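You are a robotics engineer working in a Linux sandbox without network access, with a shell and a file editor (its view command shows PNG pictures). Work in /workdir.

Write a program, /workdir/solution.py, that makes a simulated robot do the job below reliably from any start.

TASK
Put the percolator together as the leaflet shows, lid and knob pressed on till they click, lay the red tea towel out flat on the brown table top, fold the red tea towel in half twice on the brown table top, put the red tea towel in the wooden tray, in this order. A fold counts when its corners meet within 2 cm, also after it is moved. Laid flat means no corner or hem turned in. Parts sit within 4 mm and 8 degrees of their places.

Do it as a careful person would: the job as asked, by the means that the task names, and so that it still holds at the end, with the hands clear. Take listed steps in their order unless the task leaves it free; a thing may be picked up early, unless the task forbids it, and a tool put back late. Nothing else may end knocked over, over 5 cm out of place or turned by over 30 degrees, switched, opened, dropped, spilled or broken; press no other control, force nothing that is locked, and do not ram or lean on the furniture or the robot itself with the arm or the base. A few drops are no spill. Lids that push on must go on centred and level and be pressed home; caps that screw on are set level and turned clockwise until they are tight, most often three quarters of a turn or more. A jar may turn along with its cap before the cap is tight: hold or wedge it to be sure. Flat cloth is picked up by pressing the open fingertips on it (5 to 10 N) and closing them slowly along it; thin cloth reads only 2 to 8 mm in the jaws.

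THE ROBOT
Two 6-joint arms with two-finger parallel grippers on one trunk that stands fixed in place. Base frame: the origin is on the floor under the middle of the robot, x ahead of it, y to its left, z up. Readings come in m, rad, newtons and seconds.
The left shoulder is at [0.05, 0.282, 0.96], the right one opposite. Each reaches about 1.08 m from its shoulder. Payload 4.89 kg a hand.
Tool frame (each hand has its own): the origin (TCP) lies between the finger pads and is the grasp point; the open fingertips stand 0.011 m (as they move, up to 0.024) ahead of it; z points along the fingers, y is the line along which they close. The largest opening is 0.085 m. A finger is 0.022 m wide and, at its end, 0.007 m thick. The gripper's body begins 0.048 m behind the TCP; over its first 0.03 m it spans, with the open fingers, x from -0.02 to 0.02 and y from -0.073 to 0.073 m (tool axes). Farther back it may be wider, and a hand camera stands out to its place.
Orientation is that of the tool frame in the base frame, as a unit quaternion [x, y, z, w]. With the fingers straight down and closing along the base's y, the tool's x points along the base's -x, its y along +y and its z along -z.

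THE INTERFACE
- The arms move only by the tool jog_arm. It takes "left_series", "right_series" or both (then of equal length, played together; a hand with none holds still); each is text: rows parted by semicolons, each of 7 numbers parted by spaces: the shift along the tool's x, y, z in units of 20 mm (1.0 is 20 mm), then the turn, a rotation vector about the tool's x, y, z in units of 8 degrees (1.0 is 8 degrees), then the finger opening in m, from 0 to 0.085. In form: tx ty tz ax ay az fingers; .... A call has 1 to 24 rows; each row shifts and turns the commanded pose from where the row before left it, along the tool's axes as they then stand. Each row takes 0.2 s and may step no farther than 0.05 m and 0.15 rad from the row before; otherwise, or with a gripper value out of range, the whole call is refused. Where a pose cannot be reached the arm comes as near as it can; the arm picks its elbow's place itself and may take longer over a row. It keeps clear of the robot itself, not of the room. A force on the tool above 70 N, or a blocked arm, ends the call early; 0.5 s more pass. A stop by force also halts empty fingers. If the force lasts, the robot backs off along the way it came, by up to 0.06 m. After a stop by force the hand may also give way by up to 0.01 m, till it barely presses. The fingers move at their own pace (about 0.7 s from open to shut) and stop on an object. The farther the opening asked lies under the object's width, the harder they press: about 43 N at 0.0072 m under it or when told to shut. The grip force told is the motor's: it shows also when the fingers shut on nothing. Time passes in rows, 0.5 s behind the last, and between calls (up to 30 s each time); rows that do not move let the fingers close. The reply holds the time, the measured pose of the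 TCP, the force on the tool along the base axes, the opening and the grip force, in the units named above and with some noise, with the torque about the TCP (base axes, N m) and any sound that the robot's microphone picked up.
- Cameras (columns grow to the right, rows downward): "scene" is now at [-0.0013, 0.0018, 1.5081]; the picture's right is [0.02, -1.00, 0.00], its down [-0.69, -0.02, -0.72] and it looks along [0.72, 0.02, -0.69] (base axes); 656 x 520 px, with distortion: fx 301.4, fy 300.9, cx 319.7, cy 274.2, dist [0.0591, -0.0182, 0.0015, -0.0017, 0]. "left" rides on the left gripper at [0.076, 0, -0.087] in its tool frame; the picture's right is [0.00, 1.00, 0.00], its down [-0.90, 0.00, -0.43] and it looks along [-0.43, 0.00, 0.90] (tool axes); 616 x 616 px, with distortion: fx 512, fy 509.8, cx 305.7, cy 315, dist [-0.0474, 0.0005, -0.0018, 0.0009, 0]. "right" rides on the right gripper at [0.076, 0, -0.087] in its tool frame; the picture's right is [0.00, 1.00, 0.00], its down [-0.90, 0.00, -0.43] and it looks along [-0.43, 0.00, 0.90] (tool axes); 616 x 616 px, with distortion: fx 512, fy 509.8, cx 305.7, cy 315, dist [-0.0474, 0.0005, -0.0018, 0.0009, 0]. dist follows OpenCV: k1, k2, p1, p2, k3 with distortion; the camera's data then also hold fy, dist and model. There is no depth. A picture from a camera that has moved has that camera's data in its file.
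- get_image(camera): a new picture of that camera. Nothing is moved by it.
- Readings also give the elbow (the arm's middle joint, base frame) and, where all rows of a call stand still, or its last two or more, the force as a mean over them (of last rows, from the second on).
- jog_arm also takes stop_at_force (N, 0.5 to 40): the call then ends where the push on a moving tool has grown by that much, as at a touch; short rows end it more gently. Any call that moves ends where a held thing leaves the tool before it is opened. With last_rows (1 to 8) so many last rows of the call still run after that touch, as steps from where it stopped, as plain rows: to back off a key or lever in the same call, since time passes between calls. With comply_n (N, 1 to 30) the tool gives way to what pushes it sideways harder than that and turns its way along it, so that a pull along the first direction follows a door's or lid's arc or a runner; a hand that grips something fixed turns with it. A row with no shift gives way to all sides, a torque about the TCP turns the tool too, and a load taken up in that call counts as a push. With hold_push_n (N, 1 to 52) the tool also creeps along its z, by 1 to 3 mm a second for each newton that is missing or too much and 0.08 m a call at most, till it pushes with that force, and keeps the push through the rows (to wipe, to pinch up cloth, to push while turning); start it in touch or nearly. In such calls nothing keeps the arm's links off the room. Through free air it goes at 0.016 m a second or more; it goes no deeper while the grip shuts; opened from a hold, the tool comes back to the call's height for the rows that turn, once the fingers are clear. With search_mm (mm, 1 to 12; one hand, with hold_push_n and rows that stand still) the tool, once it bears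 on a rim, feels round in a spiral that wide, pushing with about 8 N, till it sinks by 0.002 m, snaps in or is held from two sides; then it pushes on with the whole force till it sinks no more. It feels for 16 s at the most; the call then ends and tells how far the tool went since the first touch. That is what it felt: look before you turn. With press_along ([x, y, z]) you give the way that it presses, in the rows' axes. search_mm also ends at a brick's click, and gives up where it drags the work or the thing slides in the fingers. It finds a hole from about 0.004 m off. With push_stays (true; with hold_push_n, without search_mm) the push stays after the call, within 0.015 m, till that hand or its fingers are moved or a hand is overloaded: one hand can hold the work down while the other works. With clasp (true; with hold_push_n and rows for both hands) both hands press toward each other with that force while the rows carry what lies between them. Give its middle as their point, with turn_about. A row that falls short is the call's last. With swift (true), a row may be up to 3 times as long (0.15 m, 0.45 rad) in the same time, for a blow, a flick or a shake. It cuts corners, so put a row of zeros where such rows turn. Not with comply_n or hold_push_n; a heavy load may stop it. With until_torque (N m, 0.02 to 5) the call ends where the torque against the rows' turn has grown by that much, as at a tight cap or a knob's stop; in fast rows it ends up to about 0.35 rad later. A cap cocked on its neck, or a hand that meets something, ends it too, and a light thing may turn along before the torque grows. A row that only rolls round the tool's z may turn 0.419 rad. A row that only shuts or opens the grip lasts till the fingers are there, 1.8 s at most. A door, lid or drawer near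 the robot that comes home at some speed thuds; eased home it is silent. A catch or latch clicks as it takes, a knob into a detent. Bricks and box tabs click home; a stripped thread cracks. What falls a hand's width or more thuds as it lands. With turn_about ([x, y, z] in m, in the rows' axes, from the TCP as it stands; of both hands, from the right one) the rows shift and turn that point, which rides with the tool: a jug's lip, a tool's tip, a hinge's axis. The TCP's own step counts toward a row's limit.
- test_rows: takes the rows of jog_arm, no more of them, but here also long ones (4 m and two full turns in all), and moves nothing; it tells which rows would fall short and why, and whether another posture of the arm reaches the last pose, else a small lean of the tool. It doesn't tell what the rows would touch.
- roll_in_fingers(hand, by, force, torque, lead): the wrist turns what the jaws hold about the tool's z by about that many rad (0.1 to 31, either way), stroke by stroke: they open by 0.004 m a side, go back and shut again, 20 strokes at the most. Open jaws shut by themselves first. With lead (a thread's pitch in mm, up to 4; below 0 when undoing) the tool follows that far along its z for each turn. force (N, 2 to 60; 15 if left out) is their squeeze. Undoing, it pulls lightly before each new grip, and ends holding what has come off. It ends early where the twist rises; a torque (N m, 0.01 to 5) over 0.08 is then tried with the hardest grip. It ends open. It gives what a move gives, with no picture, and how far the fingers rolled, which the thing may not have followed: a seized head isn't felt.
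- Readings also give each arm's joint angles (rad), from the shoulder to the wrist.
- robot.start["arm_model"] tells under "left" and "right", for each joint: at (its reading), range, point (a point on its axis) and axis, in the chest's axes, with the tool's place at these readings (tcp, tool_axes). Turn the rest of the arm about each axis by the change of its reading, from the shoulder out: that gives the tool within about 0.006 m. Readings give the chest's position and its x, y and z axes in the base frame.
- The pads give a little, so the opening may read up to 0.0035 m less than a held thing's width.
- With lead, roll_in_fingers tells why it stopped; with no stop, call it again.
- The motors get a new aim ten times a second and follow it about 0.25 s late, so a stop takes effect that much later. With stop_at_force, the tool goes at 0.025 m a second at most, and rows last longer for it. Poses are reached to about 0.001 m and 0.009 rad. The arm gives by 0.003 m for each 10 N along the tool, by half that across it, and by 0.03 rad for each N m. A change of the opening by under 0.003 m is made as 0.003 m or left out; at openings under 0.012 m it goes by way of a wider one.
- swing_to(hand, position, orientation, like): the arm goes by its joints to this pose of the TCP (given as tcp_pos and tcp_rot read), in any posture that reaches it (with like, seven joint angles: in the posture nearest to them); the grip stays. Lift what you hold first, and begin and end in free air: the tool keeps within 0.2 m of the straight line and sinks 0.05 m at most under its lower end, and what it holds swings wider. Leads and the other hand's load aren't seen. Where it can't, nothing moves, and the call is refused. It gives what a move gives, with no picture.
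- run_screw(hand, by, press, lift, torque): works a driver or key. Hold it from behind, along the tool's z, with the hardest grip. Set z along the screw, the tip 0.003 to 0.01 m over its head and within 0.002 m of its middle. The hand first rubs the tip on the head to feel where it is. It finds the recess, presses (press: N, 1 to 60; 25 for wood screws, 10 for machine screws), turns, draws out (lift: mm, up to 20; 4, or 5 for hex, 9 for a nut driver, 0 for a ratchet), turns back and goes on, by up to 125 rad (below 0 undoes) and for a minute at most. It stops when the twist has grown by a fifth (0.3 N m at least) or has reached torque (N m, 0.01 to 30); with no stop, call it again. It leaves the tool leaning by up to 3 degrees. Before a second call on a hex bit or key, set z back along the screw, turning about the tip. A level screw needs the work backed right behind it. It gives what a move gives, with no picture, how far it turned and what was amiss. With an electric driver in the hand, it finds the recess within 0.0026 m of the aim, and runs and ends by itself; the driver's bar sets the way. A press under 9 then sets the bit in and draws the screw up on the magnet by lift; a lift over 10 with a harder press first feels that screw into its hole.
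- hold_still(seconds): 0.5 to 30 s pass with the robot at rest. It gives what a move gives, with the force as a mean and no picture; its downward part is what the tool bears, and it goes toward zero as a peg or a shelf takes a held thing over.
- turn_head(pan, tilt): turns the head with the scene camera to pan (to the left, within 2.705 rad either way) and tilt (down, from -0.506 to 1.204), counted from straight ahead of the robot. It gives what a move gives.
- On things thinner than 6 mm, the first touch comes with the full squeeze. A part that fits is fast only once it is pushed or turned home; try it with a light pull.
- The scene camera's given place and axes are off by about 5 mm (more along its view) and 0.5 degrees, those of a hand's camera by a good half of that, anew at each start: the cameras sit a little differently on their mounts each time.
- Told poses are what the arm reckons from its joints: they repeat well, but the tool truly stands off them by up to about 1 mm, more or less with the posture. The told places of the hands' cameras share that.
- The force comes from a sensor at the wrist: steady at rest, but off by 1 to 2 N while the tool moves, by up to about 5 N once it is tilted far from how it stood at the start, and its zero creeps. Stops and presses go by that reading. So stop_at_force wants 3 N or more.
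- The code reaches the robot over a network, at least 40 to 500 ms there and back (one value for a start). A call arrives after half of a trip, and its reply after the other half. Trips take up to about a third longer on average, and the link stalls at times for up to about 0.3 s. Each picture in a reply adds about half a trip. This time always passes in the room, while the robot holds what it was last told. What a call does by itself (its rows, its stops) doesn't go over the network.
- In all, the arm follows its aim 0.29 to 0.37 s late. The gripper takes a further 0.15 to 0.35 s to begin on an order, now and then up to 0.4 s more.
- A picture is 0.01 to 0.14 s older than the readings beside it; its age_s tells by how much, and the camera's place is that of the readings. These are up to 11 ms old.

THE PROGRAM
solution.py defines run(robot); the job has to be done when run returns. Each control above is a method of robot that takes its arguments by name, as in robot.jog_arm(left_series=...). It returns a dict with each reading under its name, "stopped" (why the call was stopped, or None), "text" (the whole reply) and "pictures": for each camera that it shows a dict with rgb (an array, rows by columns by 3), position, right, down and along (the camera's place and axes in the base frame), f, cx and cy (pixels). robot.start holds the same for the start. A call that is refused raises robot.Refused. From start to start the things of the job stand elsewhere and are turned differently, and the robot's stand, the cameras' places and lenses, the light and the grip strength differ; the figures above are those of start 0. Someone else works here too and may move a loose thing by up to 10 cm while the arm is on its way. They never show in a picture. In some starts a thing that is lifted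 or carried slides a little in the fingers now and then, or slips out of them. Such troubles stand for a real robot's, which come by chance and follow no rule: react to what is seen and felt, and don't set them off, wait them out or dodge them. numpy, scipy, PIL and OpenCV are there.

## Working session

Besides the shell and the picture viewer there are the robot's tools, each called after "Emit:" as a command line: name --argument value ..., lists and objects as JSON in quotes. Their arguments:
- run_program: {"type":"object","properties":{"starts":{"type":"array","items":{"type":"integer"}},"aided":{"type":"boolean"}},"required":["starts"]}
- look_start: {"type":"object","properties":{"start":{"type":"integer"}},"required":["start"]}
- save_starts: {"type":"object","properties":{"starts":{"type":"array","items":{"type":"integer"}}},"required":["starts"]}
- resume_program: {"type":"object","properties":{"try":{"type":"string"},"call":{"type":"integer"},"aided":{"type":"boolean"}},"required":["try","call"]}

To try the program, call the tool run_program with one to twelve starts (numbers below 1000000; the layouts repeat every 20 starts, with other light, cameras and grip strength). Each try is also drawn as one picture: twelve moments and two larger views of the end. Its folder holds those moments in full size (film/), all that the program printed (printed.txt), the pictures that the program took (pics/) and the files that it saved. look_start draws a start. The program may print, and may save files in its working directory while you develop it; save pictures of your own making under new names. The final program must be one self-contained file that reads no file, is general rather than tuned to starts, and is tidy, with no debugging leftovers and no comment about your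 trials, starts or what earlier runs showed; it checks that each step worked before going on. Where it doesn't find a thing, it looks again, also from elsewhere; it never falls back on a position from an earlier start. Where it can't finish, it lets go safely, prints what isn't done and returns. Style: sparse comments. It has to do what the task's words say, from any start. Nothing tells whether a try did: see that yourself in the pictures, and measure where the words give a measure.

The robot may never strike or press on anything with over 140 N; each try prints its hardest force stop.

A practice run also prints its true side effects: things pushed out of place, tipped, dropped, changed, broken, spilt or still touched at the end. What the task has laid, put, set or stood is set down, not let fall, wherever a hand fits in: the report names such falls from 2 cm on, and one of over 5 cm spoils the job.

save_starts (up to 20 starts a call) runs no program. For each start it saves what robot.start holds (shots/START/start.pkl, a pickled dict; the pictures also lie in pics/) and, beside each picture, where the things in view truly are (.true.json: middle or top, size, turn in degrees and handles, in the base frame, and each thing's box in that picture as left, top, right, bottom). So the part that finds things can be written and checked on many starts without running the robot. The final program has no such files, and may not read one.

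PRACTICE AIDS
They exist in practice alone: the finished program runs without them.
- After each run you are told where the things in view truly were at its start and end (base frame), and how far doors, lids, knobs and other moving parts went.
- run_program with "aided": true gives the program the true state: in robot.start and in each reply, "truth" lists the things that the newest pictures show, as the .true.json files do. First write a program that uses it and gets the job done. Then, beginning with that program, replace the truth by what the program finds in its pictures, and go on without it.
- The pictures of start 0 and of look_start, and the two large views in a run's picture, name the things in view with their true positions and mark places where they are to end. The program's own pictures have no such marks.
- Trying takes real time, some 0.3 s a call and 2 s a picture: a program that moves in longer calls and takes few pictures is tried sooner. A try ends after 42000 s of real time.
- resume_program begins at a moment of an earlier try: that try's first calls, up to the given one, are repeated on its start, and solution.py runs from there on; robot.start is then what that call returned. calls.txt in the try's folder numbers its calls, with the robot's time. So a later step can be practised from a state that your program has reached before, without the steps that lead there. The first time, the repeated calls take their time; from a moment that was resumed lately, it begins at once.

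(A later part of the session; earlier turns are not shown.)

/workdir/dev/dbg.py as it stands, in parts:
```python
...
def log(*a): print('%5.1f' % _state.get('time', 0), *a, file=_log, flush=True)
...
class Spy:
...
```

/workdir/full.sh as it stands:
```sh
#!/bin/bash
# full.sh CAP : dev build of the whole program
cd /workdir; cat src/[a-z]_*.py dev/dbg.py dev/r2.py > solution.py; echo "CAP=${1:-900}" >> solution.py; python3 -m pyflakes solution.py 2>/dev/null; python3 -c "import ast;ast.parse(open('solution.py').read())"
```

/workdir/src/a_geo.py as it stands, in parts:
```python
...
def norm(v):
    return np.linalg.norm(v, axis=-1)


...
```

Emit:
run_program --starts '[1024,1025,1026,1027,1028,1029,1030,1031,1032,1033,1034,1035]'

```text
start 1024: the program ran to its end; ended at 841 s after 372 calls; force stops 0; side effects: none; picture: runs/053_start1024/film.png
truly, at the start (base frame, m): percolator pot middle [0.918, -0.2, 0.802], turned 0.0 degrees; pump stem middle [0.782, -0.187, 0.798], turned 70.0 degrees; grounds basket middle [0.681, -0.153, 0.759], turned -124.0 degrees; spreader disc middle [0.783, -0.071, 0.747], turned 100.0 degrees; percolator lid middle [0.924, -0.329, 0.754], turned -103.0 degrees; lid knob middle [0.689, -0.059, 0.753], turned 56.0 degrees; red tea towel middle [0.903, 0.127, 0.761], its own corners [[0.816, 0.131, 0.741], [0.91, 0.17, 0.743], [1.046, 0.158, 0.741], [0.904, 0.023, 0.742]], 24% lying open; brown table top top [0.91, 0.1, 0.74], turned -90.0 degrees; wooden tray inside top [0.914, 0.404, 0.744], turned -111.0 degrees
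truly, at the end (base frame, m): percolator pot middle [0.919, -0.201, 0.802], turned 0.0 degrees; percolator lid middle [0.916, -0.201, 0.873], turned -115.0 degrees; lid knob middle [0.916, -0.201, 0.89], turned 40.0 degrees; red tea towel middle [0.913, 0.407, 0.748], its own corners [[0.85, 0.509, 0.745], [0.849, 0.494, 0.76], [0.852, 0.508, 0.757], [0.848, 0.504, 0.755]], 27% lying open; brown table top top [0.91, 0.1, 0.74], turned -90.0 degrees; wooden tray inside top [0.914, 0.404, 0.744], turned -111.0 degrees; leaflet middle [1.117, -0.319, 0.873], turned -90.0 degrees
Done.

start 1025: the program ran to its end; ended at 768 s after 347 calls; force stops 0; side effects: none; picture: runs/053_start1025/film.png
truly, at the start (base frame, m): percolator pot middle [0.889, -0.167, 0.802], turned 92.0 degrees; pump stem middle [0.784, -0.289, 0.798], turned 32.0 degrees; grounds basket middle [0.84, -0.382, 0.759], turned 159.0 degrees; spreader disc middle [0.778, -0.124, 0.747], turned -76.0 degrees; percolator lid middle [0.657, -0.331, 0.754], turned -34.0 degrees; lid knob middle [0.963, -0.406, 0.753], turned -41.0 degrees; red tea towel middle [0.813, 0.149, 0.758], its own corners [[0.742, 0.189, 0.741], [0.839, 0.172, 0.741], [0.982, 0.119, 0.741], [0.779, 0.081, 0.741]], 25% lying open; wooden tray inside top [0.859, 0.425, 0.744], turned -59.0 degrees
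truly, at the end (base frame, m): percolator pot middle [0.89, -0.166, 0.802], turned 92.0 degrees; percolator lid middle [0.891, -0.169, 0.873], turned -26.0 degrees; lid knob middle [0.891, -0.169, 0.89], turned -27.0 degrees; red tea towel middle [0.843, 0.423, 0.747], its own corners [[0.723, 0.441, 0.747], [0.726, 0.442, 0.748], [0.728, 0.436, 0.75], [0.727, 0.44, 0.745]], 27% lying open; brown table top top [0.91, 0.1, 0.74], turned -90.0 degrees; wooden tray inside top [0.859, 0.425, 0.744], turned -59.0 degrees; leaflet middle [1.114, -0.34, 0.873], turned -90.0 degrees; wooden tray middle [0.859, 0.425, 0.755], turned -59.0 degrees
Done.

start 1026: the program ran to its end; ended at 523 s after 275 calls; force stops 0; side effects: none; picture: runs/053_start1026/film.png
truly, at the start (base frame, m): percolator pot middle [0.79, -0.192, 0.802], turned 5.0 degrees; pump stem middle [0.778, -0.055, 0.798], turned -148.0 degrees; grounds basket middle [0.897, -0.382, 0.759], turned 63.0 degrees; spreader disc middle [0.669, -0.301, 0.747], turned -172.0 degrees; percolator lid middle [0.733, -0.409, 0.754], turned -102.0 degrees; lid knob middle [0.655, 0.018, 0.753], turned -44.0 degrees; red tea towel middle [0.869, 0.138, 0.758], its own corners [[0.775, 0.124, 0.745], [0.861, 0.192, 0.749], [1.008, 0.216, 0.741], [0.884, 0.088, 0.748]], 27% lying open; brown table top top [0.91, 0.1, 0.74], turned -90.0 degrees; wooden tray inside top [0.938, 0.494, 0.744], turned -115.0 degrees
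truly, at the end (base frame, m): percolator pot middle [0.79, -0.194, 0.802], turned 5.0 degrees; percolator lid middle [0.787, -0.194, 0.873], turned -90.0 degrees; lid knob middle [0.787, -0.194, 0.89], turned -62.0 degrees; red tea towel middle [0.925, 0.502, 0.748], its own corners [[0.865, 0.601, 0.75], [0.872, 0.607, 0.745], [0.871, 0.608, 0.747], [0.867, 0.607, 0.747]], 27% lying open; brown table top top [0.91, 0.1, 0.74], turned -90.0 degrees; wooden tray inside top [0.938, 0.494, 0.744], turned -115.0 degrees; leaflet middle [1.09, -0.289, 0.873], turned -95.0 degrees
Done.

start 1027: the program ran to its end; ended at 626 s after 290 calls; force stops 0; side effects: none; picture: runs/053_start1027/film.png
truly, at the start (base frame, m): percolator pot middle [0.893, -0.164, 0.802], turned 98.0 degrees; pump stem middle [0.794, -0.404, 0.798], turned -3.0 degrees; grounds basket middle [0.752, -0.066, 0.759], turned 169.0 degrees; spreader disc middle [0.877, -0.39, 0.747], turned 159.0 degrees; percolator lid middle [0.752, -0.27, 0.754], turned 13.0 degrees; lid knob middle [0.764, -0.153, 0.753], turned 72.0 degrees; red tea towel middle [0.856, 0.155, 0.757], its own corners [[0.768, 0.169, 0.741], [0.867, 0.187, 0.742], [1.019, 0.205, 0.741], [0.848, 0.041, 0.741]], 29% lying open; brown table top top [0.91, 0.1, 0.74], turned -90.0 degrees; wooden tray inside top [0.851, 0.428, 0.744], turned -120.0 degrees
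truly, at the end (base frame, m): percolator pot middle [0.892, -0.165, 0.802], turned 99.0 degrees; percolator lid middle [0.892, -0.168, 0.873], turned 17.0 degrees; lid knob middle [0.892, -0.168, 0.89], turned 68.0 degrees; red tea towel middle [0.842, 0.439, 0.748], its own corners [[0.79, 0.544, 0.753], [0.796, 0.549, 0.746], [0.795, 0.547, 0.747], [0.794, 0.548, 0.749]], 27% lying open; brown table top top [0.91, 0.1, 0.74], turned -90.0 degrees; wooden tray inside top [0.851, 0.428, 0.744], turned -120.0 degrees; leaflet middle [1.071, -0.324, 0.873], turned -90.0 degrees; wooden tray middle [0.851, 0.428, 0.755], turned -120.0 degrees
Done.

start 1028: the program ran to its end; ended at 660 s after 346 calls; force stops 0; side effects: none; picture: runs/053_start1028/film.png
truly, at the start (base frame, m): percolator pot middle [0.866, -0.246, 0.802], turned -1.0 degrees; pump stem middle [0.714, -0.256, 0.798], turned -77.0 degrees; grounds basket middle [0.877, -0.37, 0.759], turned -123.0 degrees; spreader disc middle [0.79, -0.059, 0.747], turned 1.0 degrees; percolator lid middle [0.699, -0.406, 0.754], turned 78.0 degrees; lid knob middle [0.887, -0.125, 0.753], turned -153.0 degrees; red tea towel middle [0.833, 0.127, 0.758], its own corners [[0.733, 0.104, 0.741], [0.827, 0.166, 0.742], [0.99, 0.211, 0.741], [0.86, 0.016, 0.741]], 31% lying open; brown table top top [0.91, 0.1, 0.74], turned -90.0 degrees; wooden tray inside top [0.937, 0.469, 0.744], turned -72.0 degrees
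truly, at the end (base frame, m): percolator pot middle [0.867, -0.247, 0.802], turned -1.0 degrees; percolator lid middle [0.864, -0.247, 0.873], turned 86.0 degrees; lid knob middle [0.864, -0.247, 0.89], turned -138.0 degrees; red tea towel middle [0.92, 0.473, 0.748], its own corners [[0.807, 0.514, 0.748], [0.808, 0.511, 0.751], [0.81, 0.508, 0.753], [0.809, 0.509, 0.745]], 27% lying open; brown table top top [0.91, 0.1, 0.74], turned -90.0 degrees; wooden tray inside top [0.937, 0.469, 0.744], turned -72.0 degrees; leaflet middle [1.096, -0.299, 0.873], turned -83.0 degrees
Done.

start 1029: the program ran to its end; ended at 137 s after 68 calls; force stops 0; side effects: perc stem on the floor; picture: runs/053_start1029/film.png
truly, at the start (base frame, m): percolator pot middle [0.875, -0.143, 0.802], turned 93.0 degrees; pump stem middle [0.672, -0.382, 0.798], turned 155.0 degrees; grounds basket middle [0.832, -0.284, 0.759], turned -178.0 degrees; spreader disc middle [0.722, -0.273, 0.747], turned -79.0 degrees; percolator lid middle [0.872, -0.426, 0.754], turned -130.0 degrees; lid knob middle [0.746, -0.072, 0.753], turned 176.0 degrees; red tea towel middle [0.894, 0.124, 0.76], its own corners [[0.819, 0.128, 0.741], [0.908, 0.166, 0.742], [1.039, 0.19, 0.741], [0.897, 0.03, 0.741]], 25% lying open; brown table top top [0.91, 0.1, 0.74], turned -90.0 degrees; wooden tray inside top [0.867, 0.333, 0.744], turned -89.0 degrees; wooden tray middle [0.867, 0.333, 0.755], turned -89.0 degrees
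truly, at the end (base frame, m): percolator pot middle [0.875, -0.143, 0.802], turned 93.0 degrees; pump stem middle [0.469, -0.412, 0.058], turned 105.0 degrees; grounds basket middle [0.832, -0.284, 0.759], turned -178.0 degrees; spreader disc middle [0.722, -0.273, 0.747], turned -79.0 degrees; percolator lid middle [0.872, -0.426, 0.754], turned -130.0 degrees; lid knob middle [0.746, -0.072, 0.753], turned 176.0 degrees; red tea towel middle [0.894, 0.124, 0.76], its own corners [[0.819, 0.128, 0.741], [0.908, 0.166, 0.742], [1.039, 0.19, 0.741], [0.897, 0.03, 0.741]], 25% lying open; brown table top top [0.91, 0.1, 0.74], turned -90.0 degrees; wooden tray inside top [0.867, 0.333, 0.744], turned -89.0 degrees
Stopped: the arm does not come round. Not done: the percolator is put together; the towel lies folded in the tray; the percolator is back in its place.

start 1030: the program ran to its end; ended at 833 s after 347 calls; force stops 0; side effects: none; picture: runs/053_start1030/film.png
truly, at the start (base frame, m): percolator pot middle [0.887, -0.207, 0.802], turned -3.0 degrees; pump stem middle [0.816, -0.076, 0.798], turned 41.0 degrees; grounds basket middle [0.921, -0.438, 0.759], turned 163.0 degrees; spreader disc middle [0.681, -0.078, 0.747], turned -161.0 degrees; percolator lid middle [0.679, -0.288, 0.754], turned -84.0 degrees; lid knob middle [0.66, -0.195, 0.753], turned -176.0 degrees; red tea towel middle [0.923, 0.129, 0.759], its own corners [[0.844, 0.139, 0.741], [0.94, 0.171, 0.741], [1.074, 0.174, 0.741], [0.934, -0.001, 0.741]], 27% lying open; brown table top top [0.91, 0.1, 0.74], turned -90.0 degrees; wooden tray inside top [0.936, 0.412, 0.744], turned -119.0 degrees
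truly, at the end (base frame, m): percolator pot middle [0.888, -0.206, 0.802], turned -3.0 degrees; percolator lid middle [0.885, -0.206, 0.873], turned -81.0 degrees; lid knob middle [0.885, -0.206, 0.89], turned 178.0 degrees; red tea towel middle [0.927, 0.417, 0.748], its own corners [[0.88, 0.523, 0.745], [0.88, 0.524, 0.751], [0.884, 0.527, 0.747], [0.879, 0.523, 0.746]], 27% lying open; brown table top top [0.91, 0.1, 0.74], turned -90.0 degrees; wooden tray inside top [0.936, 0.412, 0.744], turned -119.0 degrees; leaflet middle [1.109, -0.309, 0.873], turned -90.0 degrees
Done.

start 1031: the program ran to its end; ended at 856 s after 405 calls; force stops 0; side effects: none; picture: runs/053_start1031/film.png
truly, at the start (base frame, m): percolator pot middle [0.921, -0.179, 0.802], turned -97.0 degrees; pump stem middle [0.909, -0.452, 0.798], turned 116.0 degrees; grounds basket middle [0.693, -0.081, 0.759], turned 110.0 degrees; spreader disc middle [0.773, -0.213, 0.747], turned 10.0 degrees; percolator lid middle [0.697, -0.339, 0.754], turned 51.0 degrees; lid knob middle [0.869, -0.349, 0.753], turned -65.0 degrees; red tea towel middle [0.848, 0.126, 0.759], its own corners [[0.757, 0.124, 0.742], [0.832, 0.183, 0.741], [0.994, 0.192, 0.741], [0.831, 0.051, 0.742]], 27% lying open; wooden tray inside top [0.825, 0.487, 0.744], turned -70.0 degrees; wooden tray middle [0.825, 0.487, 0.755], turned -70.0 degrees
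truly, at the end (base frame, m): percolator pot middle [0.922, -0.18, 0.802], turned -97.0 degrees; percolator lid middle [0.923, -0.177, 0.873], turned 60.0 degrees; lid knob middle [0.923, -0.177, 0.89], turned -49.0 degrees; red tea towel middle [0.806, 0.49, 0.748], its own corners [[0.694, 0.527, 0.75], [0.694, 0.526, 0.748], [0.692, 0.528, 0.745], [0.697, 0.523, 0.752]], 27% lying open; brown table top top [0.91, 0.1, 0.74], turned -90.0 degrees; wooden tray inside top [0.825, 0.487, 0.744], turned -70.0 degrees; leaflet middle [1.112, -0.335, 0.873], turned -88.0 degrees; wooden tray middle [0.825, 0.487, 0.755], turned -70.0 degrees
Done.

start 1032: the program ran to its end; ended at 799 s after 349 calls; force stops 0; side effects: none; picture: runs/053_start1032/film.png
truly, at the start (base frame, m): percolator pot middle [0.906, -0.162, 0.802], turned -8.0 degrees; pump stem middle [0.942, -0.294, 0.798], turned 150.0 degrees; grounds basket middle [0.794, -0.286, 0.759], turned 161.0 degrees; spreader disc middle [0.751, -0.18, 0.747], turned -73.0 degrees; percolator lid middle [0.683, -0.287, 0.754], turned -166.0 degrees; lid knob middle [0.848, -0.389, 0.753], turned 48.0 degrees; red tea towel middle [0.842, 0.127, 0.758], its own corners [[0.746, 0.125, 0.744], [0.837, 0.179, 0.747], [0.995, 0.202, 0.741], [0.849, 0.03, 0.742]], 30% lying open; brown table top top [0.91, 0.1, 0.74], turned -90.0 degrees; wooden tray inside top [0.938, 0.429, 0.744], turned -63.0 degrees
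truly, at the end (base frame, m): percolator pot middle [0.906, -0.163, 0.802], turned -8.0 degrees; percolator lid middle [0.903, -0.163, 0.873], turned -161.0 degrees; lid knob middle [0.903, -0.163, 0.89], turned 63.0 degrees; red tea towel middle [0.923, 0.427, 0.748], its own corners [[0.805, 0.446, 0.748], [0.806, 0.448, 0.747], [0.808, 0.453, 0.745], [0.809, 0.438, 0.751]], 27% lying open; brown table top top [0.91, 0.1, 0.74], turned -90.0 degrees; wooden tray inside top [0.938, 0.429, 0.744], turned -63.0 degrees; leaflet middle [1.111, -0.32, 0.873], turned -89.0 degrees
Done.

start 1033: the program ran to its end; ended at 562 s after 273 calls; force stops 0; side effects: none; picture: runs/053_start1033/film.png
truly, at the start (base frame, m): percolator pot middle [0.844, -0.103, 0.802], turned -6.0 degrees; pump stem middle [0.876, 0.006, 0.798], turned 115.0 degrees; grounds basket middle [0.672, -0.21, 0.759], turned -80.0 degrees; spreader disc middle [0.84, -0.289, 0.747], turned -16.0 degrees; percolator lid middle [0.677, -0.072, 0.754], turned 78.0 degrees; lid knob middle [0.695, -0.29, 0.753], turned -128.0 degrees; red tea towel middle [0.938, 0.18, 0.758], its own corners [[0.842, 0.189, 0.741], [0.946, 0.221, 0.741], [1.087, 0.255, 0.741], [0.928, 0.081, 0.741]], 31% lying open; brown table top top [0.91, 0.2, 0.74], turned -90.0 degrees; wooden tray inside top [0.823, 0.461, 0.744], turned -115.0 degrees
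truly, at the end (base frame, m): percolator pot middle [0.843, -0.102, 0.802], turned -6.0 degrees; percolator lid middle [0.84, -0.102, 0.873], turned 71.0 degrees; lid knob middle [0.84, -0.102, 0.89], turned -116.0 degrees; red tea towel middle [0.816, 0.471, 0.748], its own corners [[0.76, 0.575, 0.746], [0.763, 0.577, 0.748], [0.76, 0.573, 0.75], [0.759, 0.574, 0.745]], 27% lying open; brown table top top [0.91, 0.2, 0.74], turned -90.0 degrees; wooden tray inside top [0.823, 0.461, 0.744], turned -115.0 degrees; leaflet middle [1.112, -0.25, 0.873], turned -90.0 degrees; wooden tray middle [0.823, 0.461, 0.755], turned -115.0 degrees
Done.

start 1034: the program ran to its end; ended at 1278 s after 559 calls; force stops 0; side effects: none; picture: runs/053_start1034/film.png
truly, at the start (base frame, m): percolator pot middle [0.901, -0.19, 0.802], turned -12.0 degrees; pump stem middle [0.8, -0.059, 0.798], turned 68.0 degrees; grounds basket middle [0.863, -0.368, 0.759], turned 123.0 degrees; spreader disc middle [0.701, -0.041, 0.747], turned -87.0 degrees; percolator lid middle [0.709, -0.294, 0.754], turned -127.0 degrees; lid knob middle [0.875, -0.08, 0.753], turned -176.0 degrees; red tea towel middle [0.877, 0.115, 0.761], its own corners [[0.785, 0.114, 0.741], [0.883, 0.157, 0.745], [1.016, 0.194, 0.741], [0.861, 0.042, 0.741]], 25% lying open; brown table top top [0.91, 0.15, 0.74], turned -90.0 degrees; wooden tray inside top [0.841, 0.376, 0.744], turned -98.0 degrees; wooden tray middle [0.841, 0.376, 0.755], turned -98.0 degrees
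truly, at the end (base frame, m): percolator pot middle [0.902, -0.19, 0.802], turned -12.0 degrees; percolator lid middle [0.899, -0.189, 0.873], turned -123.0 degrees; lid knob middle [0.899, -0.189, 0.89], turned -122.0 degrees; red tea towel middle [0.837, 0.378, 0.748], its own corners [[0.752, 0.465, 0.75], [0.754, 0.459, 0.748], [0.752, 0.461, 0.745], [0.754, 0.456, 0.757]], 27% lying open; brown table top top [0.91, 0.15, 0.74], turned -90.0 degrees; wooden tray inside top [0.841, 0.376, 0.744], turned -98.0 degrees; leaflet middle [1.117, -0.298, 0.873], turned -91.0 degrees; wooden tray middle [0.841, 0.376, 0.755], turned -98.0 degrees
Done.

start 1035: the program ran to its end; ended at 632 s after 287 calls; force stops 0; side effects: none; picture: runs/053_start1035/film.png
truly, at the start (base frame, m): percolator pot middle [0.802, -0.204, 0.802], turned 174.0 degrees; pump stem middle [0.657, 0.053, 0.798], turned -151.0 degrees; grounds basket middle [0.888, -0.45, 0.759], turned -70.0 degrees; spreader disc middle [0.685, -0.053, 0.747], turned 28.0 degrees; percolator lid middle [0.725, -0.394, 0.754], turned 33.0 degrees; lid knob middle [0.671, -0.207, 0.753], turned -172.0 degrees; red tea towel middle [0.901, 0.158, 0.759], its own corners [[0.801, 0.152, 0.741], [0.894, 0.202, 0.741], [1.053, 0.233, 0.741], [0.909, 0.085, 0.741]], 28% lying open; brown table top top [0.91, 0.1, 0.74], turned -90.0 degrees; wooden tray inside top [0.802, 0.432, 0.744], turned -86.0 degrees; leaflet middle [1.071, -0.315, 0.873], turned -91.0 degrees
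truly, at the end (base frame, m): percolator pot middle [0.801, -0.203, 0.802], turned 174.0 degrees; percolator lid middle [0.804, -0.203, 0.873], turned 46.0 degrees; lid knob middle [0.804, -0.203, 0.89], turned -176.0 degrees; red tea towel middle [0.801, 0.438, 0.748], its own corners [[0.703, 0.506, 0.745], [0.703, 0.496, 0.752], [0.701, 0.505, 0.748], [0.702, 0.503, 0.747]], 27% lying open; brown table top top [0.91, 0.1, 0.74], turned -90.0 degrees; wooden tray inside top [0.802, 0.432, 0.744], turned -86.0 degrees; leaflet middle [1.071, -0.315, 0.873], turned -91.0 degrees; wooden tray middle [0.802, 0.432, 0.755], turned -86.0 degrees
Done.
```

```bash
cd /workdir
python3 - <<'E'
import numpy as np
C={1024:[[0.85,0.509,0.745],[0.849,0.494,0.76],[0.852,0.508,0.757],[0.848,0.504,0.755]],
1025:[[0.723,0.441,0.747],[0.726,0.442,0.748],[0.728,0.436,0.75],[0.727,0.44,0.745]],
1026:[[0.865,0.601,0.75],[0.872,0.607,0.745],[0.871,0.608,0.747],[0.867,0.607,0.747]],
1027:[[0.79,0.544,0.753],[0.796,0.549,0.746],[0.795,0.547,0.747],[0.794,0.548,0.749]],
1028:[[0.807,0.514,0.748],[0.808,0.511,0.751],[0.81,0.508,0.753],[0.809,0.509,0.745]],
1030:[[0.88,0.523,0.745],[0.88,0.524,0.751],[0.884,0.527,0.747],[0.879,0.523,0.746]],
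1031:[[0.694,0.527,0.75],[0.694,0.526,0.748],[0.692,0.528,0.745],[0.697,0.523,0.752]],
1032:[[0.805,0.446,0.748],[0.806,0.448,0.747],[0.808,0.453,0.745],[0.809,0.438,0.751]],
1033:[[0.76,0.575,0.746],[0.763,0.577,0.748],[0.76,0.573,0.75],[0.759,0.574,0.745]],
1034:[[0.752,0.465,0.75],[0.754,0.459,0.748],[0.752,0.461,0.745],[0.754,0.456,0.757]],
1035:[[0.703,0.506,0.745],[0.703,0.496,0.752],[0.701,0.505,0.748],[0.702,0.503,0.747]]}
for k,c in C.items():
    c=np.array(c); print(k, round(1000*np.linalg.norm(c[:,None]-c,axis=2).max(),1), end=' | ')
E
cat runs/053_start1029/calls.txt | awk '{printf "%s:%s:%s ", $1,$2,$4}'; python3 - <<'E'
import glob,cv2,numpy as np,json
fs=[f for f in sorted(glob.glob('/workdir/runs/053_start1029/pics/*.png')) if '/000_' not in f]
ims=[]
for f in fs:
    im=cv2.resize(cv2.imread(f),(320,320),interpolation=cv2.INTER_AREA); cv2.putText(im,f.split('/')[-1][:-4],(3,16),0,0.6,(0,255,255),2); ims.append(im)
while len(ims)%6: ims.append(ims[0]*0)
cv2.imwrite('/workdir/v/a.png',np.vstack([np.hstack(ims[i:i+6]) for i in range(0,len(ims),6)]))
E
```

```text
1024 21.2 | 1025 7.7 | 1026 10.5 | 1027 10.5 | 1028 8.4 | 1030 6.5 | 1031 9.9 | 1032 16.2 | 1033 5.8 | 1034 13.2 | 1035 12.2 | 1:2.6:jog_arm 2:2.8:get_image 3:5.8:jog_arm 4:5.9:get_image 5:8.7:jog_arm 6:8.8:get_image 7:10.4:jog_arm 8:12.4:jog_arm 9:13.9:jog_arm 10:15.5:jog_arm 11:16.9:jog_arm 12:18.7:jog_arm 13:18.8:get_image 14:22.3:jog_arm 15:22.4:get_image 16:24.3:jog_arm 17:24.4:get_image 18:28.9:jog_arm 19:30.3:jog_arm 20:32.1:jog_arm 21:34.1:jog_arm 22:35.5:jog_arm 23:37.6:jog_arm 24:39.0:jog_arm 25:41.0:jog_arm 26:45.4:jog_arm 27:47.6:jog_arm 28:49.0:jog_arm 29:50.8:jog_arm 30:52.8:jog_arm 31:57.6:jog_arm 32:57.7:get_image 33:61.8:jog_arm 34:61.9:get_image 35:63.8:jog_arm 36:63.9:get_image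 37:67.7:jog_arm 38:69.1:jog_arm 39:71.1:jog_arm 40:73.1:jog_arm 41:74.5:jog_arm 42:76.6:jog_arm 43:78.4:jog_arm 44:80.6:jog_arm 45:85.6:jog_arm 46:87.8:jog_arm 47:90.4:jog_arm 48:91.8:jog_arm 49:93.5:jog_arm 50:95.5:jog_arm 51:100.7:jog_arm 52:100.8:get_image 53:104.5:jog_arm 54:104.7:get_image 55:106.5:jog_arm 56:106.7:get_image 57:110.4:jog_arm 58:111.7:jog_arm 59:117.1:jog_arm 60:119.1:jog_arm 61:120.5:jog_arm 62:122.7:jog_arm 63:124.1:jog_arm 64:126.3:jog_arm 65:129.7:jog_arm 66:132.8:jog_arm 67:134.7:jog_arm 68:136.9:jog_arm 
```

View /workdir/v/a.png

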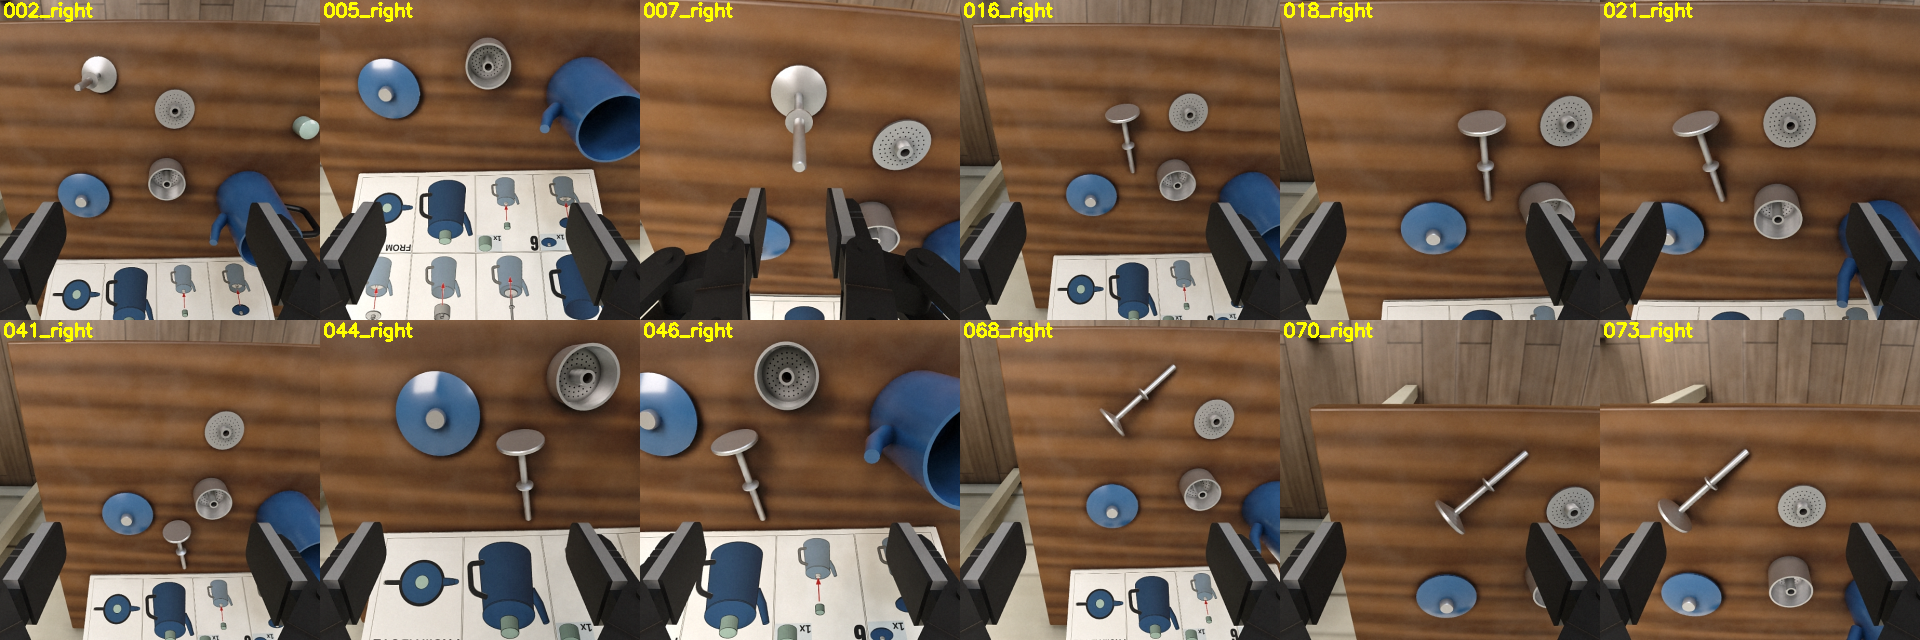

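View /workdir/runs/053_start1029/film.png

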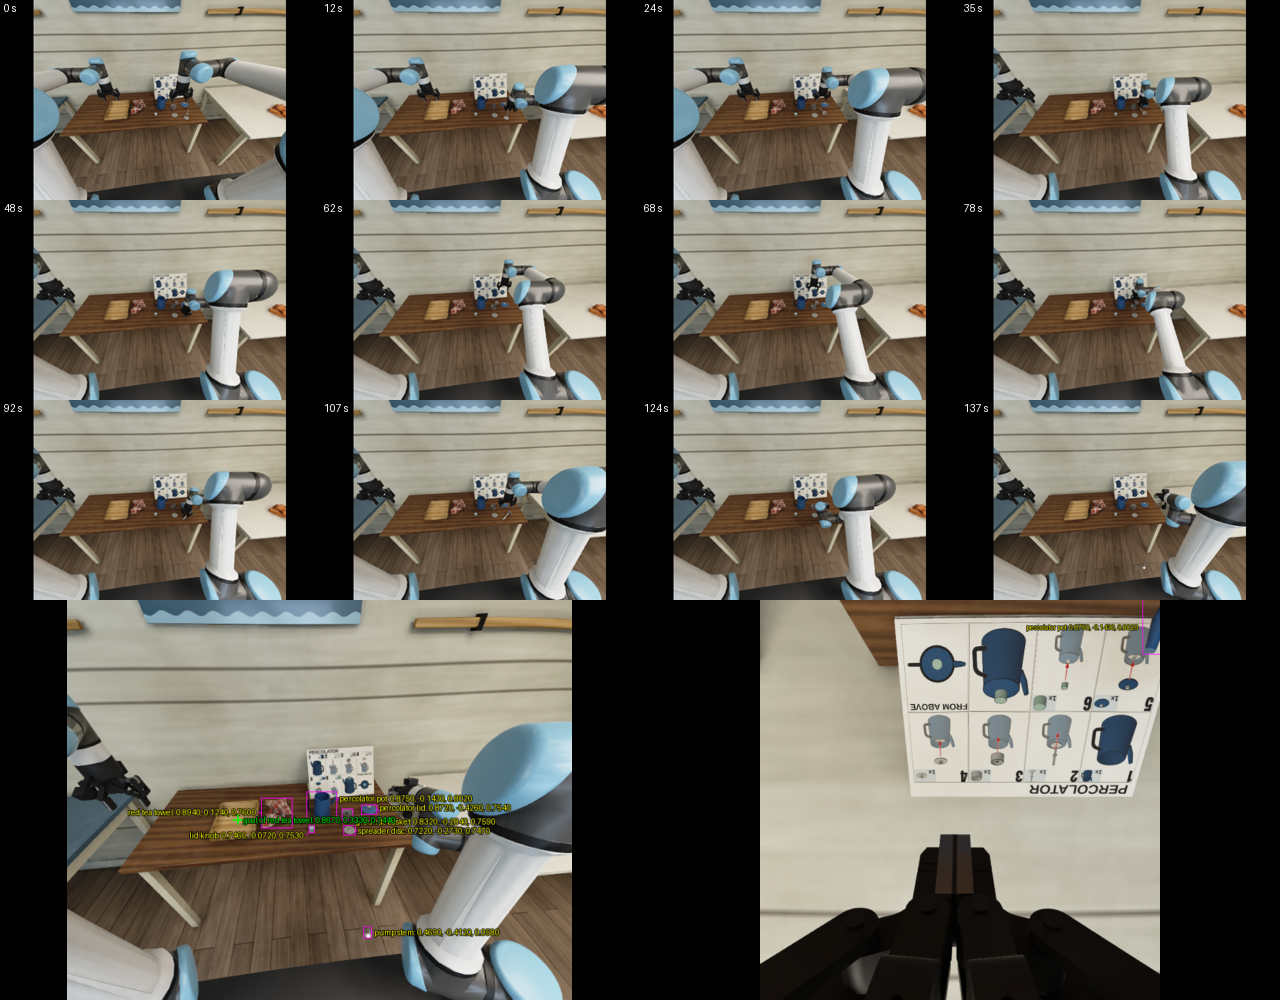

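```bash
cd /workdir && cat dev/r2.py; ./full.sh 145 && cat >> solution.py <<'E'
def SHOT(what, hands): log(what, [(h.pos, round(h.width * 1000, 1), h.force.round(0)) for h in hands])
_g=Spy.__getattr__
def _h(s,k):
    f=_g(s,k)
    def g(**kw):
        r=f(**kw)
        if k=='jog_arm': log('   call',s.n,np.round(r['right_tcp_pos'],3),'z',Rot.from_quat(r['right_tcp_rot']).as_matrix()[:,2].round(2),'w',r['right_width'],'F',r['right_contact_force'],r['stopped'])
        return r
    return g
Spy.__getattr__=_h
E
```

```text
_run=run
def run(robot):
    try: _run(Spy(robot))
    except Cap: print('CAP')
```

Emit:
run_program --starts '[1029]' --aided true

```text
start 1029: the program ran to its end; ended at 146 s after 90 calls; force stops 0; side effects: none; picture: runs/054_start1029/film.png
truly, at the start (base frame, m): percolator pot middle [0.875, -0.143, 0.802], turned 93.0 degrees; pump stem middle [0.672, -0.382, 0.798], turned 155.0 degrees; grounds basket middle [0.832, -0.284, 0.759], turned -178.0 degrees; spreader disc middle [0.722, -0.273, 0.747], turned -79.0 degrees; percolator lid middle [0.872, -0.426, 0.754], turned -130.0 degrees; lid knob middle [0.746, -0.072, 0.753], turned 176.0 degrees; red tea towel middle [0.894, 0.124, 0.76], its own corners [[0.819, 0.128, 0.741], [0.908, 0.166, 0.742], [1.039, 0.19, 0.741], [0.897, 0.03, 0.741]], 25% lying open; brown table top top [0.91, 0.1, 0.74], turned -90.0 degrees; wooden tray inside top [0.867, 0.333, 0.744], turned -89.0 degrees; wooden tray middle [0.867, 0.333, 0.755], turned -89.0 degrees
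truly, at the end (base frame, m): percolator pot middle [0.875, -0.143, 0.802], turned 93.0 degrees; percolator lid middle [0.876, -0.146, 0.873], turned -111.0 degrees; lid knob middle [0.685, -0.15, 0.753], turned 96.0 degrees; red tea towel middle [0.894, 0.124, 0.76], its own corners [[0.819, 0.128, 0.741], [0.908, 0.166, 0.742], [1.039, 0.19, 0.741], [0.897, 0.03, 0.741]], 25% lying open; brown table top top [0.91, 0.1, 0.74], turned -90.0 degrees; wooden tray inside top [0.867, 0.333, 0.744], turned -89.0 degrees
CAP
```

```bash
cd /workdir && cp clean_v2.py solution.py; grep -v "  pic " runs/054_start1029/log.txt | cut -c1-300
```

```text
  2.5    call 1 [ 0.7  -0.3   1.05] z [ 0.  0. -1.] w 0.0852 F [-0.4, 0.4, -0.2] None
  2.5 locate pot None [ 1.02   -0.3485  0.74  ] 0.27
  2.5 locate pump stem None [ 0.6734 -0.3844  0.7401] 0.78
  2.5 locate basket None [ 0.834  -0.2861  0.7402] 0.97
  2.5 locate spreader disc None [ 0.7237 -0.2752  0.7401] 0.96
  2.5 locate lid None [ 0.8747 -0.4286  0.7402] 0.96
  2.5 locate knob None [ 0.7477 -0.0742  0.74  ] 0.96
  5.5    call 3 [ 0.83 -0.3   1.05] z [ 0.17 -0.   -0.99] w 0.0852 F [-0.2, -0.3, -0.3] None
  5.5 locate pot None [ 0.8775 -0.1469  0.7397] 0.97
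  5.5 == pump stem
  8.4    call 5 [ 0.674 -0.385  0.9  ] z [ 0.18  0.01 -0.98] w 0.03 F [0.3, 0.0, 0.4] None
  8.4 locate pump stem 0.02 [ 0.6732 -0.3829  0.7399] 0.77
 10.0    call 7 [ 0.673 -0.382  0.884] z [ 0.17  0.01 -0.99] w 0.03 F [0.2, 0.3, 0.1] None
 12.0    call 8 [ 0.673 -0.383  0.858] z [ 0.17  0.01 -0.99] w 0.03 F [0.1, 0.1, 0.5] None
 12.0 down [ 0.1098 -0.1579  0.407 ] [0.1 0.1 0.5]
 13.6    call 9 [ 0.673 -0.383  0.858] z [ 0.17  0.01 -0.99] w 0.0081 F [0.4, -0.1, 0.3] None
 17.1    call 10 [ 0.877 -0.147  1.028] z [ 0.17  0.05 -0.98] w 0.0081 F [0.1, -0.2, -0.6] None
 17.1 held [ 1.0117 -0.5166 -0.7342] [ 0.3571  0.2005 -0.0609] 0.7
 17.1 locate pot 0.012 [ 0.877  -0.1468  0.7405] 0.89
 20.1    call 12 [ 0.879 -0.146  0.876] z [ 0.15  0.06 -0.99] w 0.0081 F [0.2, 0.2, 0.0] None
 22.0    call 13 [ 0.879 -0.146  0.864] z [ 0.15  0.05 -0.99] w 0.0081 F [0.5, 0.2, 0.0] None
 23.3   !! 14 ["stopped in row 2 (right hand): the force on the tool changed by as much as was asked; the commanded pose now lies on the row's line, as far along as the tool go"]
 23.3    call 14 [ 0.879 -0.146  0.862] z [ 0.15  0.05 -0.99] w 0.0081 F [0.8, 0.6, 0.4] stopped in row 2 (right hand): the force on the tool changed by as much as was asked; the commanded pose now lies on the row's line, as far along as the tool got
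 23.3 in [ 0.5248 -0.2662  4.3119] [0.8 0.6 0.4]
 24.6    call 15 [ 0.879 -0.146  0.862] z [ 0.15  0.06 -0.99] w 0.0164 F [0.6, 0.3, -0.3] None
 26.2    call 16 [ 0.88  -0.146  0.925] z [ 0.15  0.05 -0.99] w 0.0164 F [0.6, 0.2, -1.2] None
 26.2 seated [ 0.6901 -0.2323  3.9055] 0.57 {'centre': [0.876, -0.146, 0.802], 'tilt': 0, 'foot_top_z': [0.744, 0.86]}
 26.2 == basket
 29.1    call 18 [ 0.834 -0.287  0.823] z [ 0.17  0.04 -0.98] w 0.0264 F [0.5, 0.2, 0.8] None
 29.1 locate basket 0.02 [0. 0. 0.] 0.0
 31.2    call 20 [ 0.834 -0.285  0.959] z [ 0.17  0.03 -0.98] w 0.0264 F [0.5, 0.3, -0.3] None
 33.0    call 21 [ 0.804 -0.286  1.05 ] z [ 0.05  0.   -1.  ] w 0.0852 F [0.3, 0.2, 0.0] None
 33.0 fallen? [ 0.7667 -0.3517  0.7402] [-0.  0.  1.] 0.94
 37.2    call 23 [ 0.706 -0.408  0.95 ] z [-0.   -0.01 -1.  ] w 0.0852 F [0.4, 0.5, 0.1] None
 39.2    call 25 [ 0.707 -0.296  0.95 ] z [ 0.  0. -1.] w 0.0852 F [0.5, 0.1, -0.2] None
 39.2 examine basket [ 0.767  -0.3507  0.7405] [-0.0153 -0.0077  0.9999] 1 0.96 {'centre': [0.765, -0.35, 0.759], 'tilt': 0, 'foot_top_z': [0.74, 0.778]}
 39.2 mouth 0.78
 43.6    call 27 [ 0.767 -0.351  0.823] z [ 0.17  0.02 -0.99] w 0.0264 F [0.2, 0.1, -0.3] None
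 43.6 locate basket 0.02 [ 0.7662 -0.3501  0.7407] 0.99
 45.3    call 29 [ 0.766 -0.35   0.807] z [ 0.17  0.02 -0.99] w 0.0264 F [-0.1, 0.0, 0.3] None
 46.6    call 30 [ 0.766 -0.35   0.795] z [ 0.17  0.02 -0.99] w 0.0264 F [0.4, -0.4, 0.6] None
 46.6 down [ 0.2408 -0.0609  0.0826] [ 0.4 -0.4  0.6]
 48.6    call 31 [ 0.766 -0.35   0.795] z [ 0.17  0.02 -0.99] w 0.014 F [0.3, -0.4, 0.6] None
 51.8    call 32 [ 0.876 -0.145  0.964] z [ 0.16  0.05 -0.98] w 0.014 F [0.0, -0.9, -0.7] None
 51.8 held [ 0.7925 -0.1647  0.07  ] [ 0.1514  0.2023 -0.0254] 0.95
 51.8 locate pot 0.012 [ 0.877  -0.1464  0.7406] 0.8
 53.7    call 34 [ 0.879 -0.147  0.92 ] z [ 0.16  0.05 -0.98] w 0.014 F [0.3, 0.2, 0.0] None
 55.7    call 35 [ 0.879 -0.146  0.909] z [ 0.16  0.05 -0.98] w 0.014 F [0.4, 0.5, 0.4] None
 59.4   !! 36 ["stopped in row 14 (right hand): the force on the tool changed by as much as was asked; the commanded pose now lies on the row's line, as far along as the tool g"]
 59.4    call 36 [ 0.878 -0.146  0.86 ] z [ 0.16  0.05 -0.98] w 0.014 F [0.8, -0.2, 1.3] stopped in row 14 (right hand): the force on the tool changed by as much as was asked; the commanded pose now lies on the row's line, as far along as the tool got
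 59.4 in [-0.4667  0.729  65.0356] [ 0.8 -0.2  1.3]
 60.7    call 37 [ 0.878 -0.146  0.86 ] z [ 0.16  0.05 -0.99] w 0.0216 F [0.7, -0.3, 1.0] None
 62.3    call 38 [ 0.878 -0.146  0.925] z [ 0.16  0.05 -0.99] w 0.022 F [1.0, -0.1, -1.0] None
 62.3 seated [ 0.8735  0.6737 65.232 ] 0.68 {'centre': [0.876, -0.145, 0.824], 'tilt': 0, 'foot_top_z': [0.805, 0.843]}
 62.3 == spreader disc
 65.6    call 40 [ 0.724 -0.274  0.798] z [ 0.17  0.04 -0.98] w 0.0335 F [0.0, -0.2, 0.2] None
 65.6 locate spreader disc 0.02 [ 0.7228 -0.2739  0.7406] 0.92
 67.2    call 42 [ 0.723 -0.274  0.783] z [ 0.17  0.04 -0.98] w 0.0335 F [0.3, 0.4, -0.2] None
 68.6    call 43 [ 0.723 -0.274  0.771] z [ 0.17  0.04 -0.98] w 0.0335 F [1.0, 0.2, 0.1] None
 68.6 down [-0.2203 -0.5956 -0.3809] [1.  0.2 0.1]
 70.2    call 44 [ 0.722 -0.274  0.771] z [ 0.17  0.04 -0.98] w 0.016 F [0.7, 0.0, 0.0] None
 73.3    call 45 [ 0.876 -0.145  0.94 ] z [ 0.16  0.05 -0.99] w 0.016 F [0.4, -0.1, -0.8] None
 73.3 held [ 1.1883 -0.3205  0.0102] [ 0.0609  0.1299 -0.0106] 0.89
 73.3 locate pot 0.012 [ 0.8766 -0.1462  0.7406] 0.8
 75.2    call 47 [ 0.879 -0.146  0.896] z [ 0.17  0.06 -0.98] w 0.016 F [0.2, 0.2, -0.2] None
 77.2    call 48 [ 0.878 -0.146  0.884] z [ 0.17  0.06 -0.98] w 0.016 F [0.5, 0.5, 0.5] None
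 78.9   !! 49 ["stopped in row 4 (right hand): the force on the tool changed by as much as was asked; the commanded pose now lies on the row's line, as far along as the tool go"]
 78.9    call 49 [ 0.878 -0.145  0.874] z [ 0.17  0.06 -0.98] w 0.016 F [0.4, -0.1, 0.7] stopped in row 4 (right hand): the force on the tool changed by as much as was asked; the commanded pose now lies on the row's line, as far along as the tool got
 78.9 in [  0.2564   0.3668 103.113 ] [ 0.4 -0.1  0.7]
 80.3    call 50 [ 0.878 -0.145  0.874] z [ 0.17  0.06 -0.98] w 0.0237 F [0.9, 0.1, 0.3] None
 81.9    call 51 [ 0.878 -0.145  0.925] z [ 0.17  0.06 -0.98] w 0.0237 F [1.4, 0.2, -0.2] None
 81.9 seated [  0.7068   0.7652 103.2288] 0.95 {'centre': [0.876, -0.145, 0.85], 'tilt': 0, 'foot_top_z': [0.843, 0.857]}
 81.9 == lid
 85.4    call 53 [ 0.875 -0.429  0.814] z [ 0.18 -0.   -0.98] w 0.0376 F [0.9, 0.2, 0.7] None
 85.4 locate lid 0.02 [ 0.8732 -0.4264  0.7409] 0.97
 87.0    call 55 [ 0.874 -0.426  0.798] z [ 0.18 -0.   -0.98] w 0.0376 F [0.7, -0.1, 0.2] None
 88.4    call 56 [ 0.873 -0.427  0.786] z [ 0.18 -0.   -0.98] w 0.0376 F [0.6, 0.6, -0.3] None
 88.4 down [-0.5013 -0.1758 -0.1684] [ 0.6  0.6 -0.3]
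 89.8    call 57 [ 0.873 -0.426  0.785] z [ 0.17  0.   -0.99] w 0.0196 F [0.3, 0.3, -0.2] None
 93.2    call 58 [ 0.877 -0.146  0.953] z [ 0.17  0.05 -0.98] w 0.0196 F [-0.3, 0.4, -1.0] None
 93.2 held [ 0.4631 -0.1252  0.256 ] [ 0.1516  0.2165 -0.0249] 0.95
 93.2 locate pot 0.012 [ 0.8766 -0.1462  0.74  ] 0.79
 95.1    call 60 [ 0.877 -0.147  0.915] z [ 0.16  0.05 -0.99] w 0.0196 F [0.6, 0.4, -0.5] None
 97.1    call 61 [ 0.876 -0.146  0.905] z [ 0.16  0.05 -0.99] w 0.0196 F [0.4, -0.7, 0.5] None
 98.2   !! 62 ["stopped in row 2 (right hand): the force on the tool changed by as much as was asked; the commanded pose now lies on the row's line, as far along as the tool go"]
 98.2    call 62 [ 0.876 -0.146  0.904] z [ 0.16  0.05 -0.99] w 0.0196 F [0.7, -0.4, 1.2] stopped in row 2 (right hand): the force on the tool changed by as much as was asked; the commanded pose now lies on the row's line, as far along as the tool got
 98.2 in [ -0.2458   0.0405 119.6889] [ 0.7 -0.4  1.2]
100.0   !! 63 ['heard: snap']
100.0    call 63 [ 0.876 -0.147  0.903] z [ 0.16  0.05 -0.98] w 0.0196 F [-2.5, -0.9, 18.5] None
100.0 press 20 [ 0.876  -0.1468  0.9033] [-2.5 -0.9 18.5] 0.0196
101.4    call 64 [ 0.876 -0.147  0.903] z [ 0.16  0.05 -0.99] w 0.0196 F [0.6, -0.1, 2.4] None
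102.6    call 65 [ 0.876 -0.147  0.903] z [ 0.16  0.05 -0.99] w 0.0196 F [1.0, 0.2, 0.6] None
104.0    call 66 [ 0.876 -0.147  0.903] z [ 0.16  0.05 -0.99] w 0.0264 F [0.6, 0.3, 0.2] None
105.6    call 67 [ 0.876 -0.147  0.948] z [ 0.16  0.05 -0.99] w 0.0264 F [-0.1, -0.2, 0.0] None
105.6 seated [  0.3694   0.1074 118.9728] 0.92 {'centre': [0.876, -0.146, 0.873], 'tilt': 0, 'foot_top_z': [0.858, 0.887]}
105.6 == knob
108.4    call 69 [ 0.747 -0.074  0.811] z [ 0.15  0.08 -0.99] w 0.0484 F [-0.3, 0.0, 0.3] None
108.4 locate knob 0.02 [ 0.7472 -0.0725  0.7401] 0.98
110.1    call 71 [ 0.748 -0.073  0.792] z [ 0.15  0.08 -0.99] w 0.0484 F [0.4, 0.3, 0.0] None
111.6    call 72 [ 0.747 -0.072  0.775] z [ 0.15  0.08 -0.99] w 0.0484 F [-0.2, 0.5, 0.7] None
111.6 down [0.0467 0.4254 0.3957] [-0.2  0.5  0.7]
113.2    call 73 [ 0.747 -0.072  0.775] z [ 0.15  0.08 -0.99] w 0.03 F [-0.3, 0.7, 0.6] None
115.4   !! 74 ['heard: thud', 'stopped in row 8 (right hand): the held thing left the tool; the commanded pose is now the measured one']
115.4    call 74 [ 0.821 -0.115  0.968] z [ 0.16  0.07 -0.98] w 0.0 F [0.7, -0.3, -0.2] stopped in row 8 (right hand): the held thing left the tool; the commanded pose is now the measured one
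116.8    call 75 [ 0.822 -0.116  0.96 ] z [ 0.16  0.06 -0.98] w 0.048 F [0.0, 0.0, -0.1] None
118.8    call 76 [ 0.716 -0.073  1.05 ] z [ 0.05  0.01 -1.  ] w 0.0848 F [0.6, 0.0, -0.2] None
118.8 fallen? [ 0.6767 -0.1505  0.7401] [-0.  0.  1.] 0.98
122.2    call 78 [ 0.616 -0.206  0.943] z [ 0. -0. -1.] w 0.0848 F [-0.2, 0.2, -0.2] None
124.2    call 80 [ 0.618 -0.095  0.943] z [ 0. -0. -1.] w 0.0848 F [0.6, 0.2, 0.2] None
124.2 examine knob [ 0.6776 -0.1496  0.7421] [-0.0774 -0.0186  0.9968] 5 0.8 {'centre': [0.674, -0.148, 0.753], 'tilt': 180, 'foot_top_z': [0.74, 0.766]}
124.2 mouth 1.0
124.2 right [ 0.686  -0.1567  0.7646] [ 28.6633  37.2919   0.     -32.9094] [ 0.667  -0.4172  0.7671] [ 28.2843  28.2843   0.     135.    ] [ 0.67  -0.42   0.755] [-0.7071  0.7071 -0.    ]
128.0    call 82 [ 0.618 -0.095  0.943] z [ 0. -0. -1.] w 0.0848 F [0.0, 0.0, -0.2] None
129.4    call 83 [ 0.617 -0.096  0.98 ] z [ 0. -0. -1.] w 0.0848 F [-0.1, -0.2, -0.4] None
132.6    call 84 [ 0.713 -0.176  0.979] z [-0.58  0.44 -0.68] w 0.0501 F [-2.0, -0.6, -1.0] None
134.8    call 85 [ 0.712 -0.177  0.795] z [-0.58  0.44 -0.68] w 0.0501 F [-2.3, -0.9, -0.1] None
136.1    call 86 [ 0.704 -0.17   0.786] z [-0.58  0.45 -0.68] w 0.0501 F [-1.2, -1.5, -0.4] None
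138.3    call 87 [ 0.686 -0.157  0.764] z [-0.58  0.45 -0.68] w 0.0501 F [-1.5, -1.5, 0.2] None
138.3 down [ 0.3494 -0.1579 -0.1601] [-1.5 -1.5  0.2]
140.6    call 88 [ 0.687 -0.157  0.766] z [-0.58  0.45 -0.68] w 0.03 F [-1.9, -1.1, 2.8] None
140.6 across [(array([ 0.6867, -0.1571,  0.7655]), 30.0, array([-2., -1.,  3.]))]
142.2   !! 89 ['stopped in row 5 (right hand): the held thing left the tool; the commanded pose is now the measured one']
142.2    call 89 [ 0.686 -0.157  0.916] z [-0.57  0.45 -0.69] w 0.0 F [-2.3, -0.9, -1.2] stopped in row 5 (right hand): the held thing left the tool; the commanded pose is now the measured one
145.6    call 90 [ 0.676 -0.293  0.949] z [-0.51  0.45 -0.73] w 0.0 F [-1.4, -0.8, 0.0] None
```

```bash
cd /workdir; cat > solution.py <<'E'
def run(robot):
    print(robot.start["text"][:1500]); print([t for t in robot.start.get("truth") or [] if "stem" in t["name"]])
E
```

```text
(no output)
```

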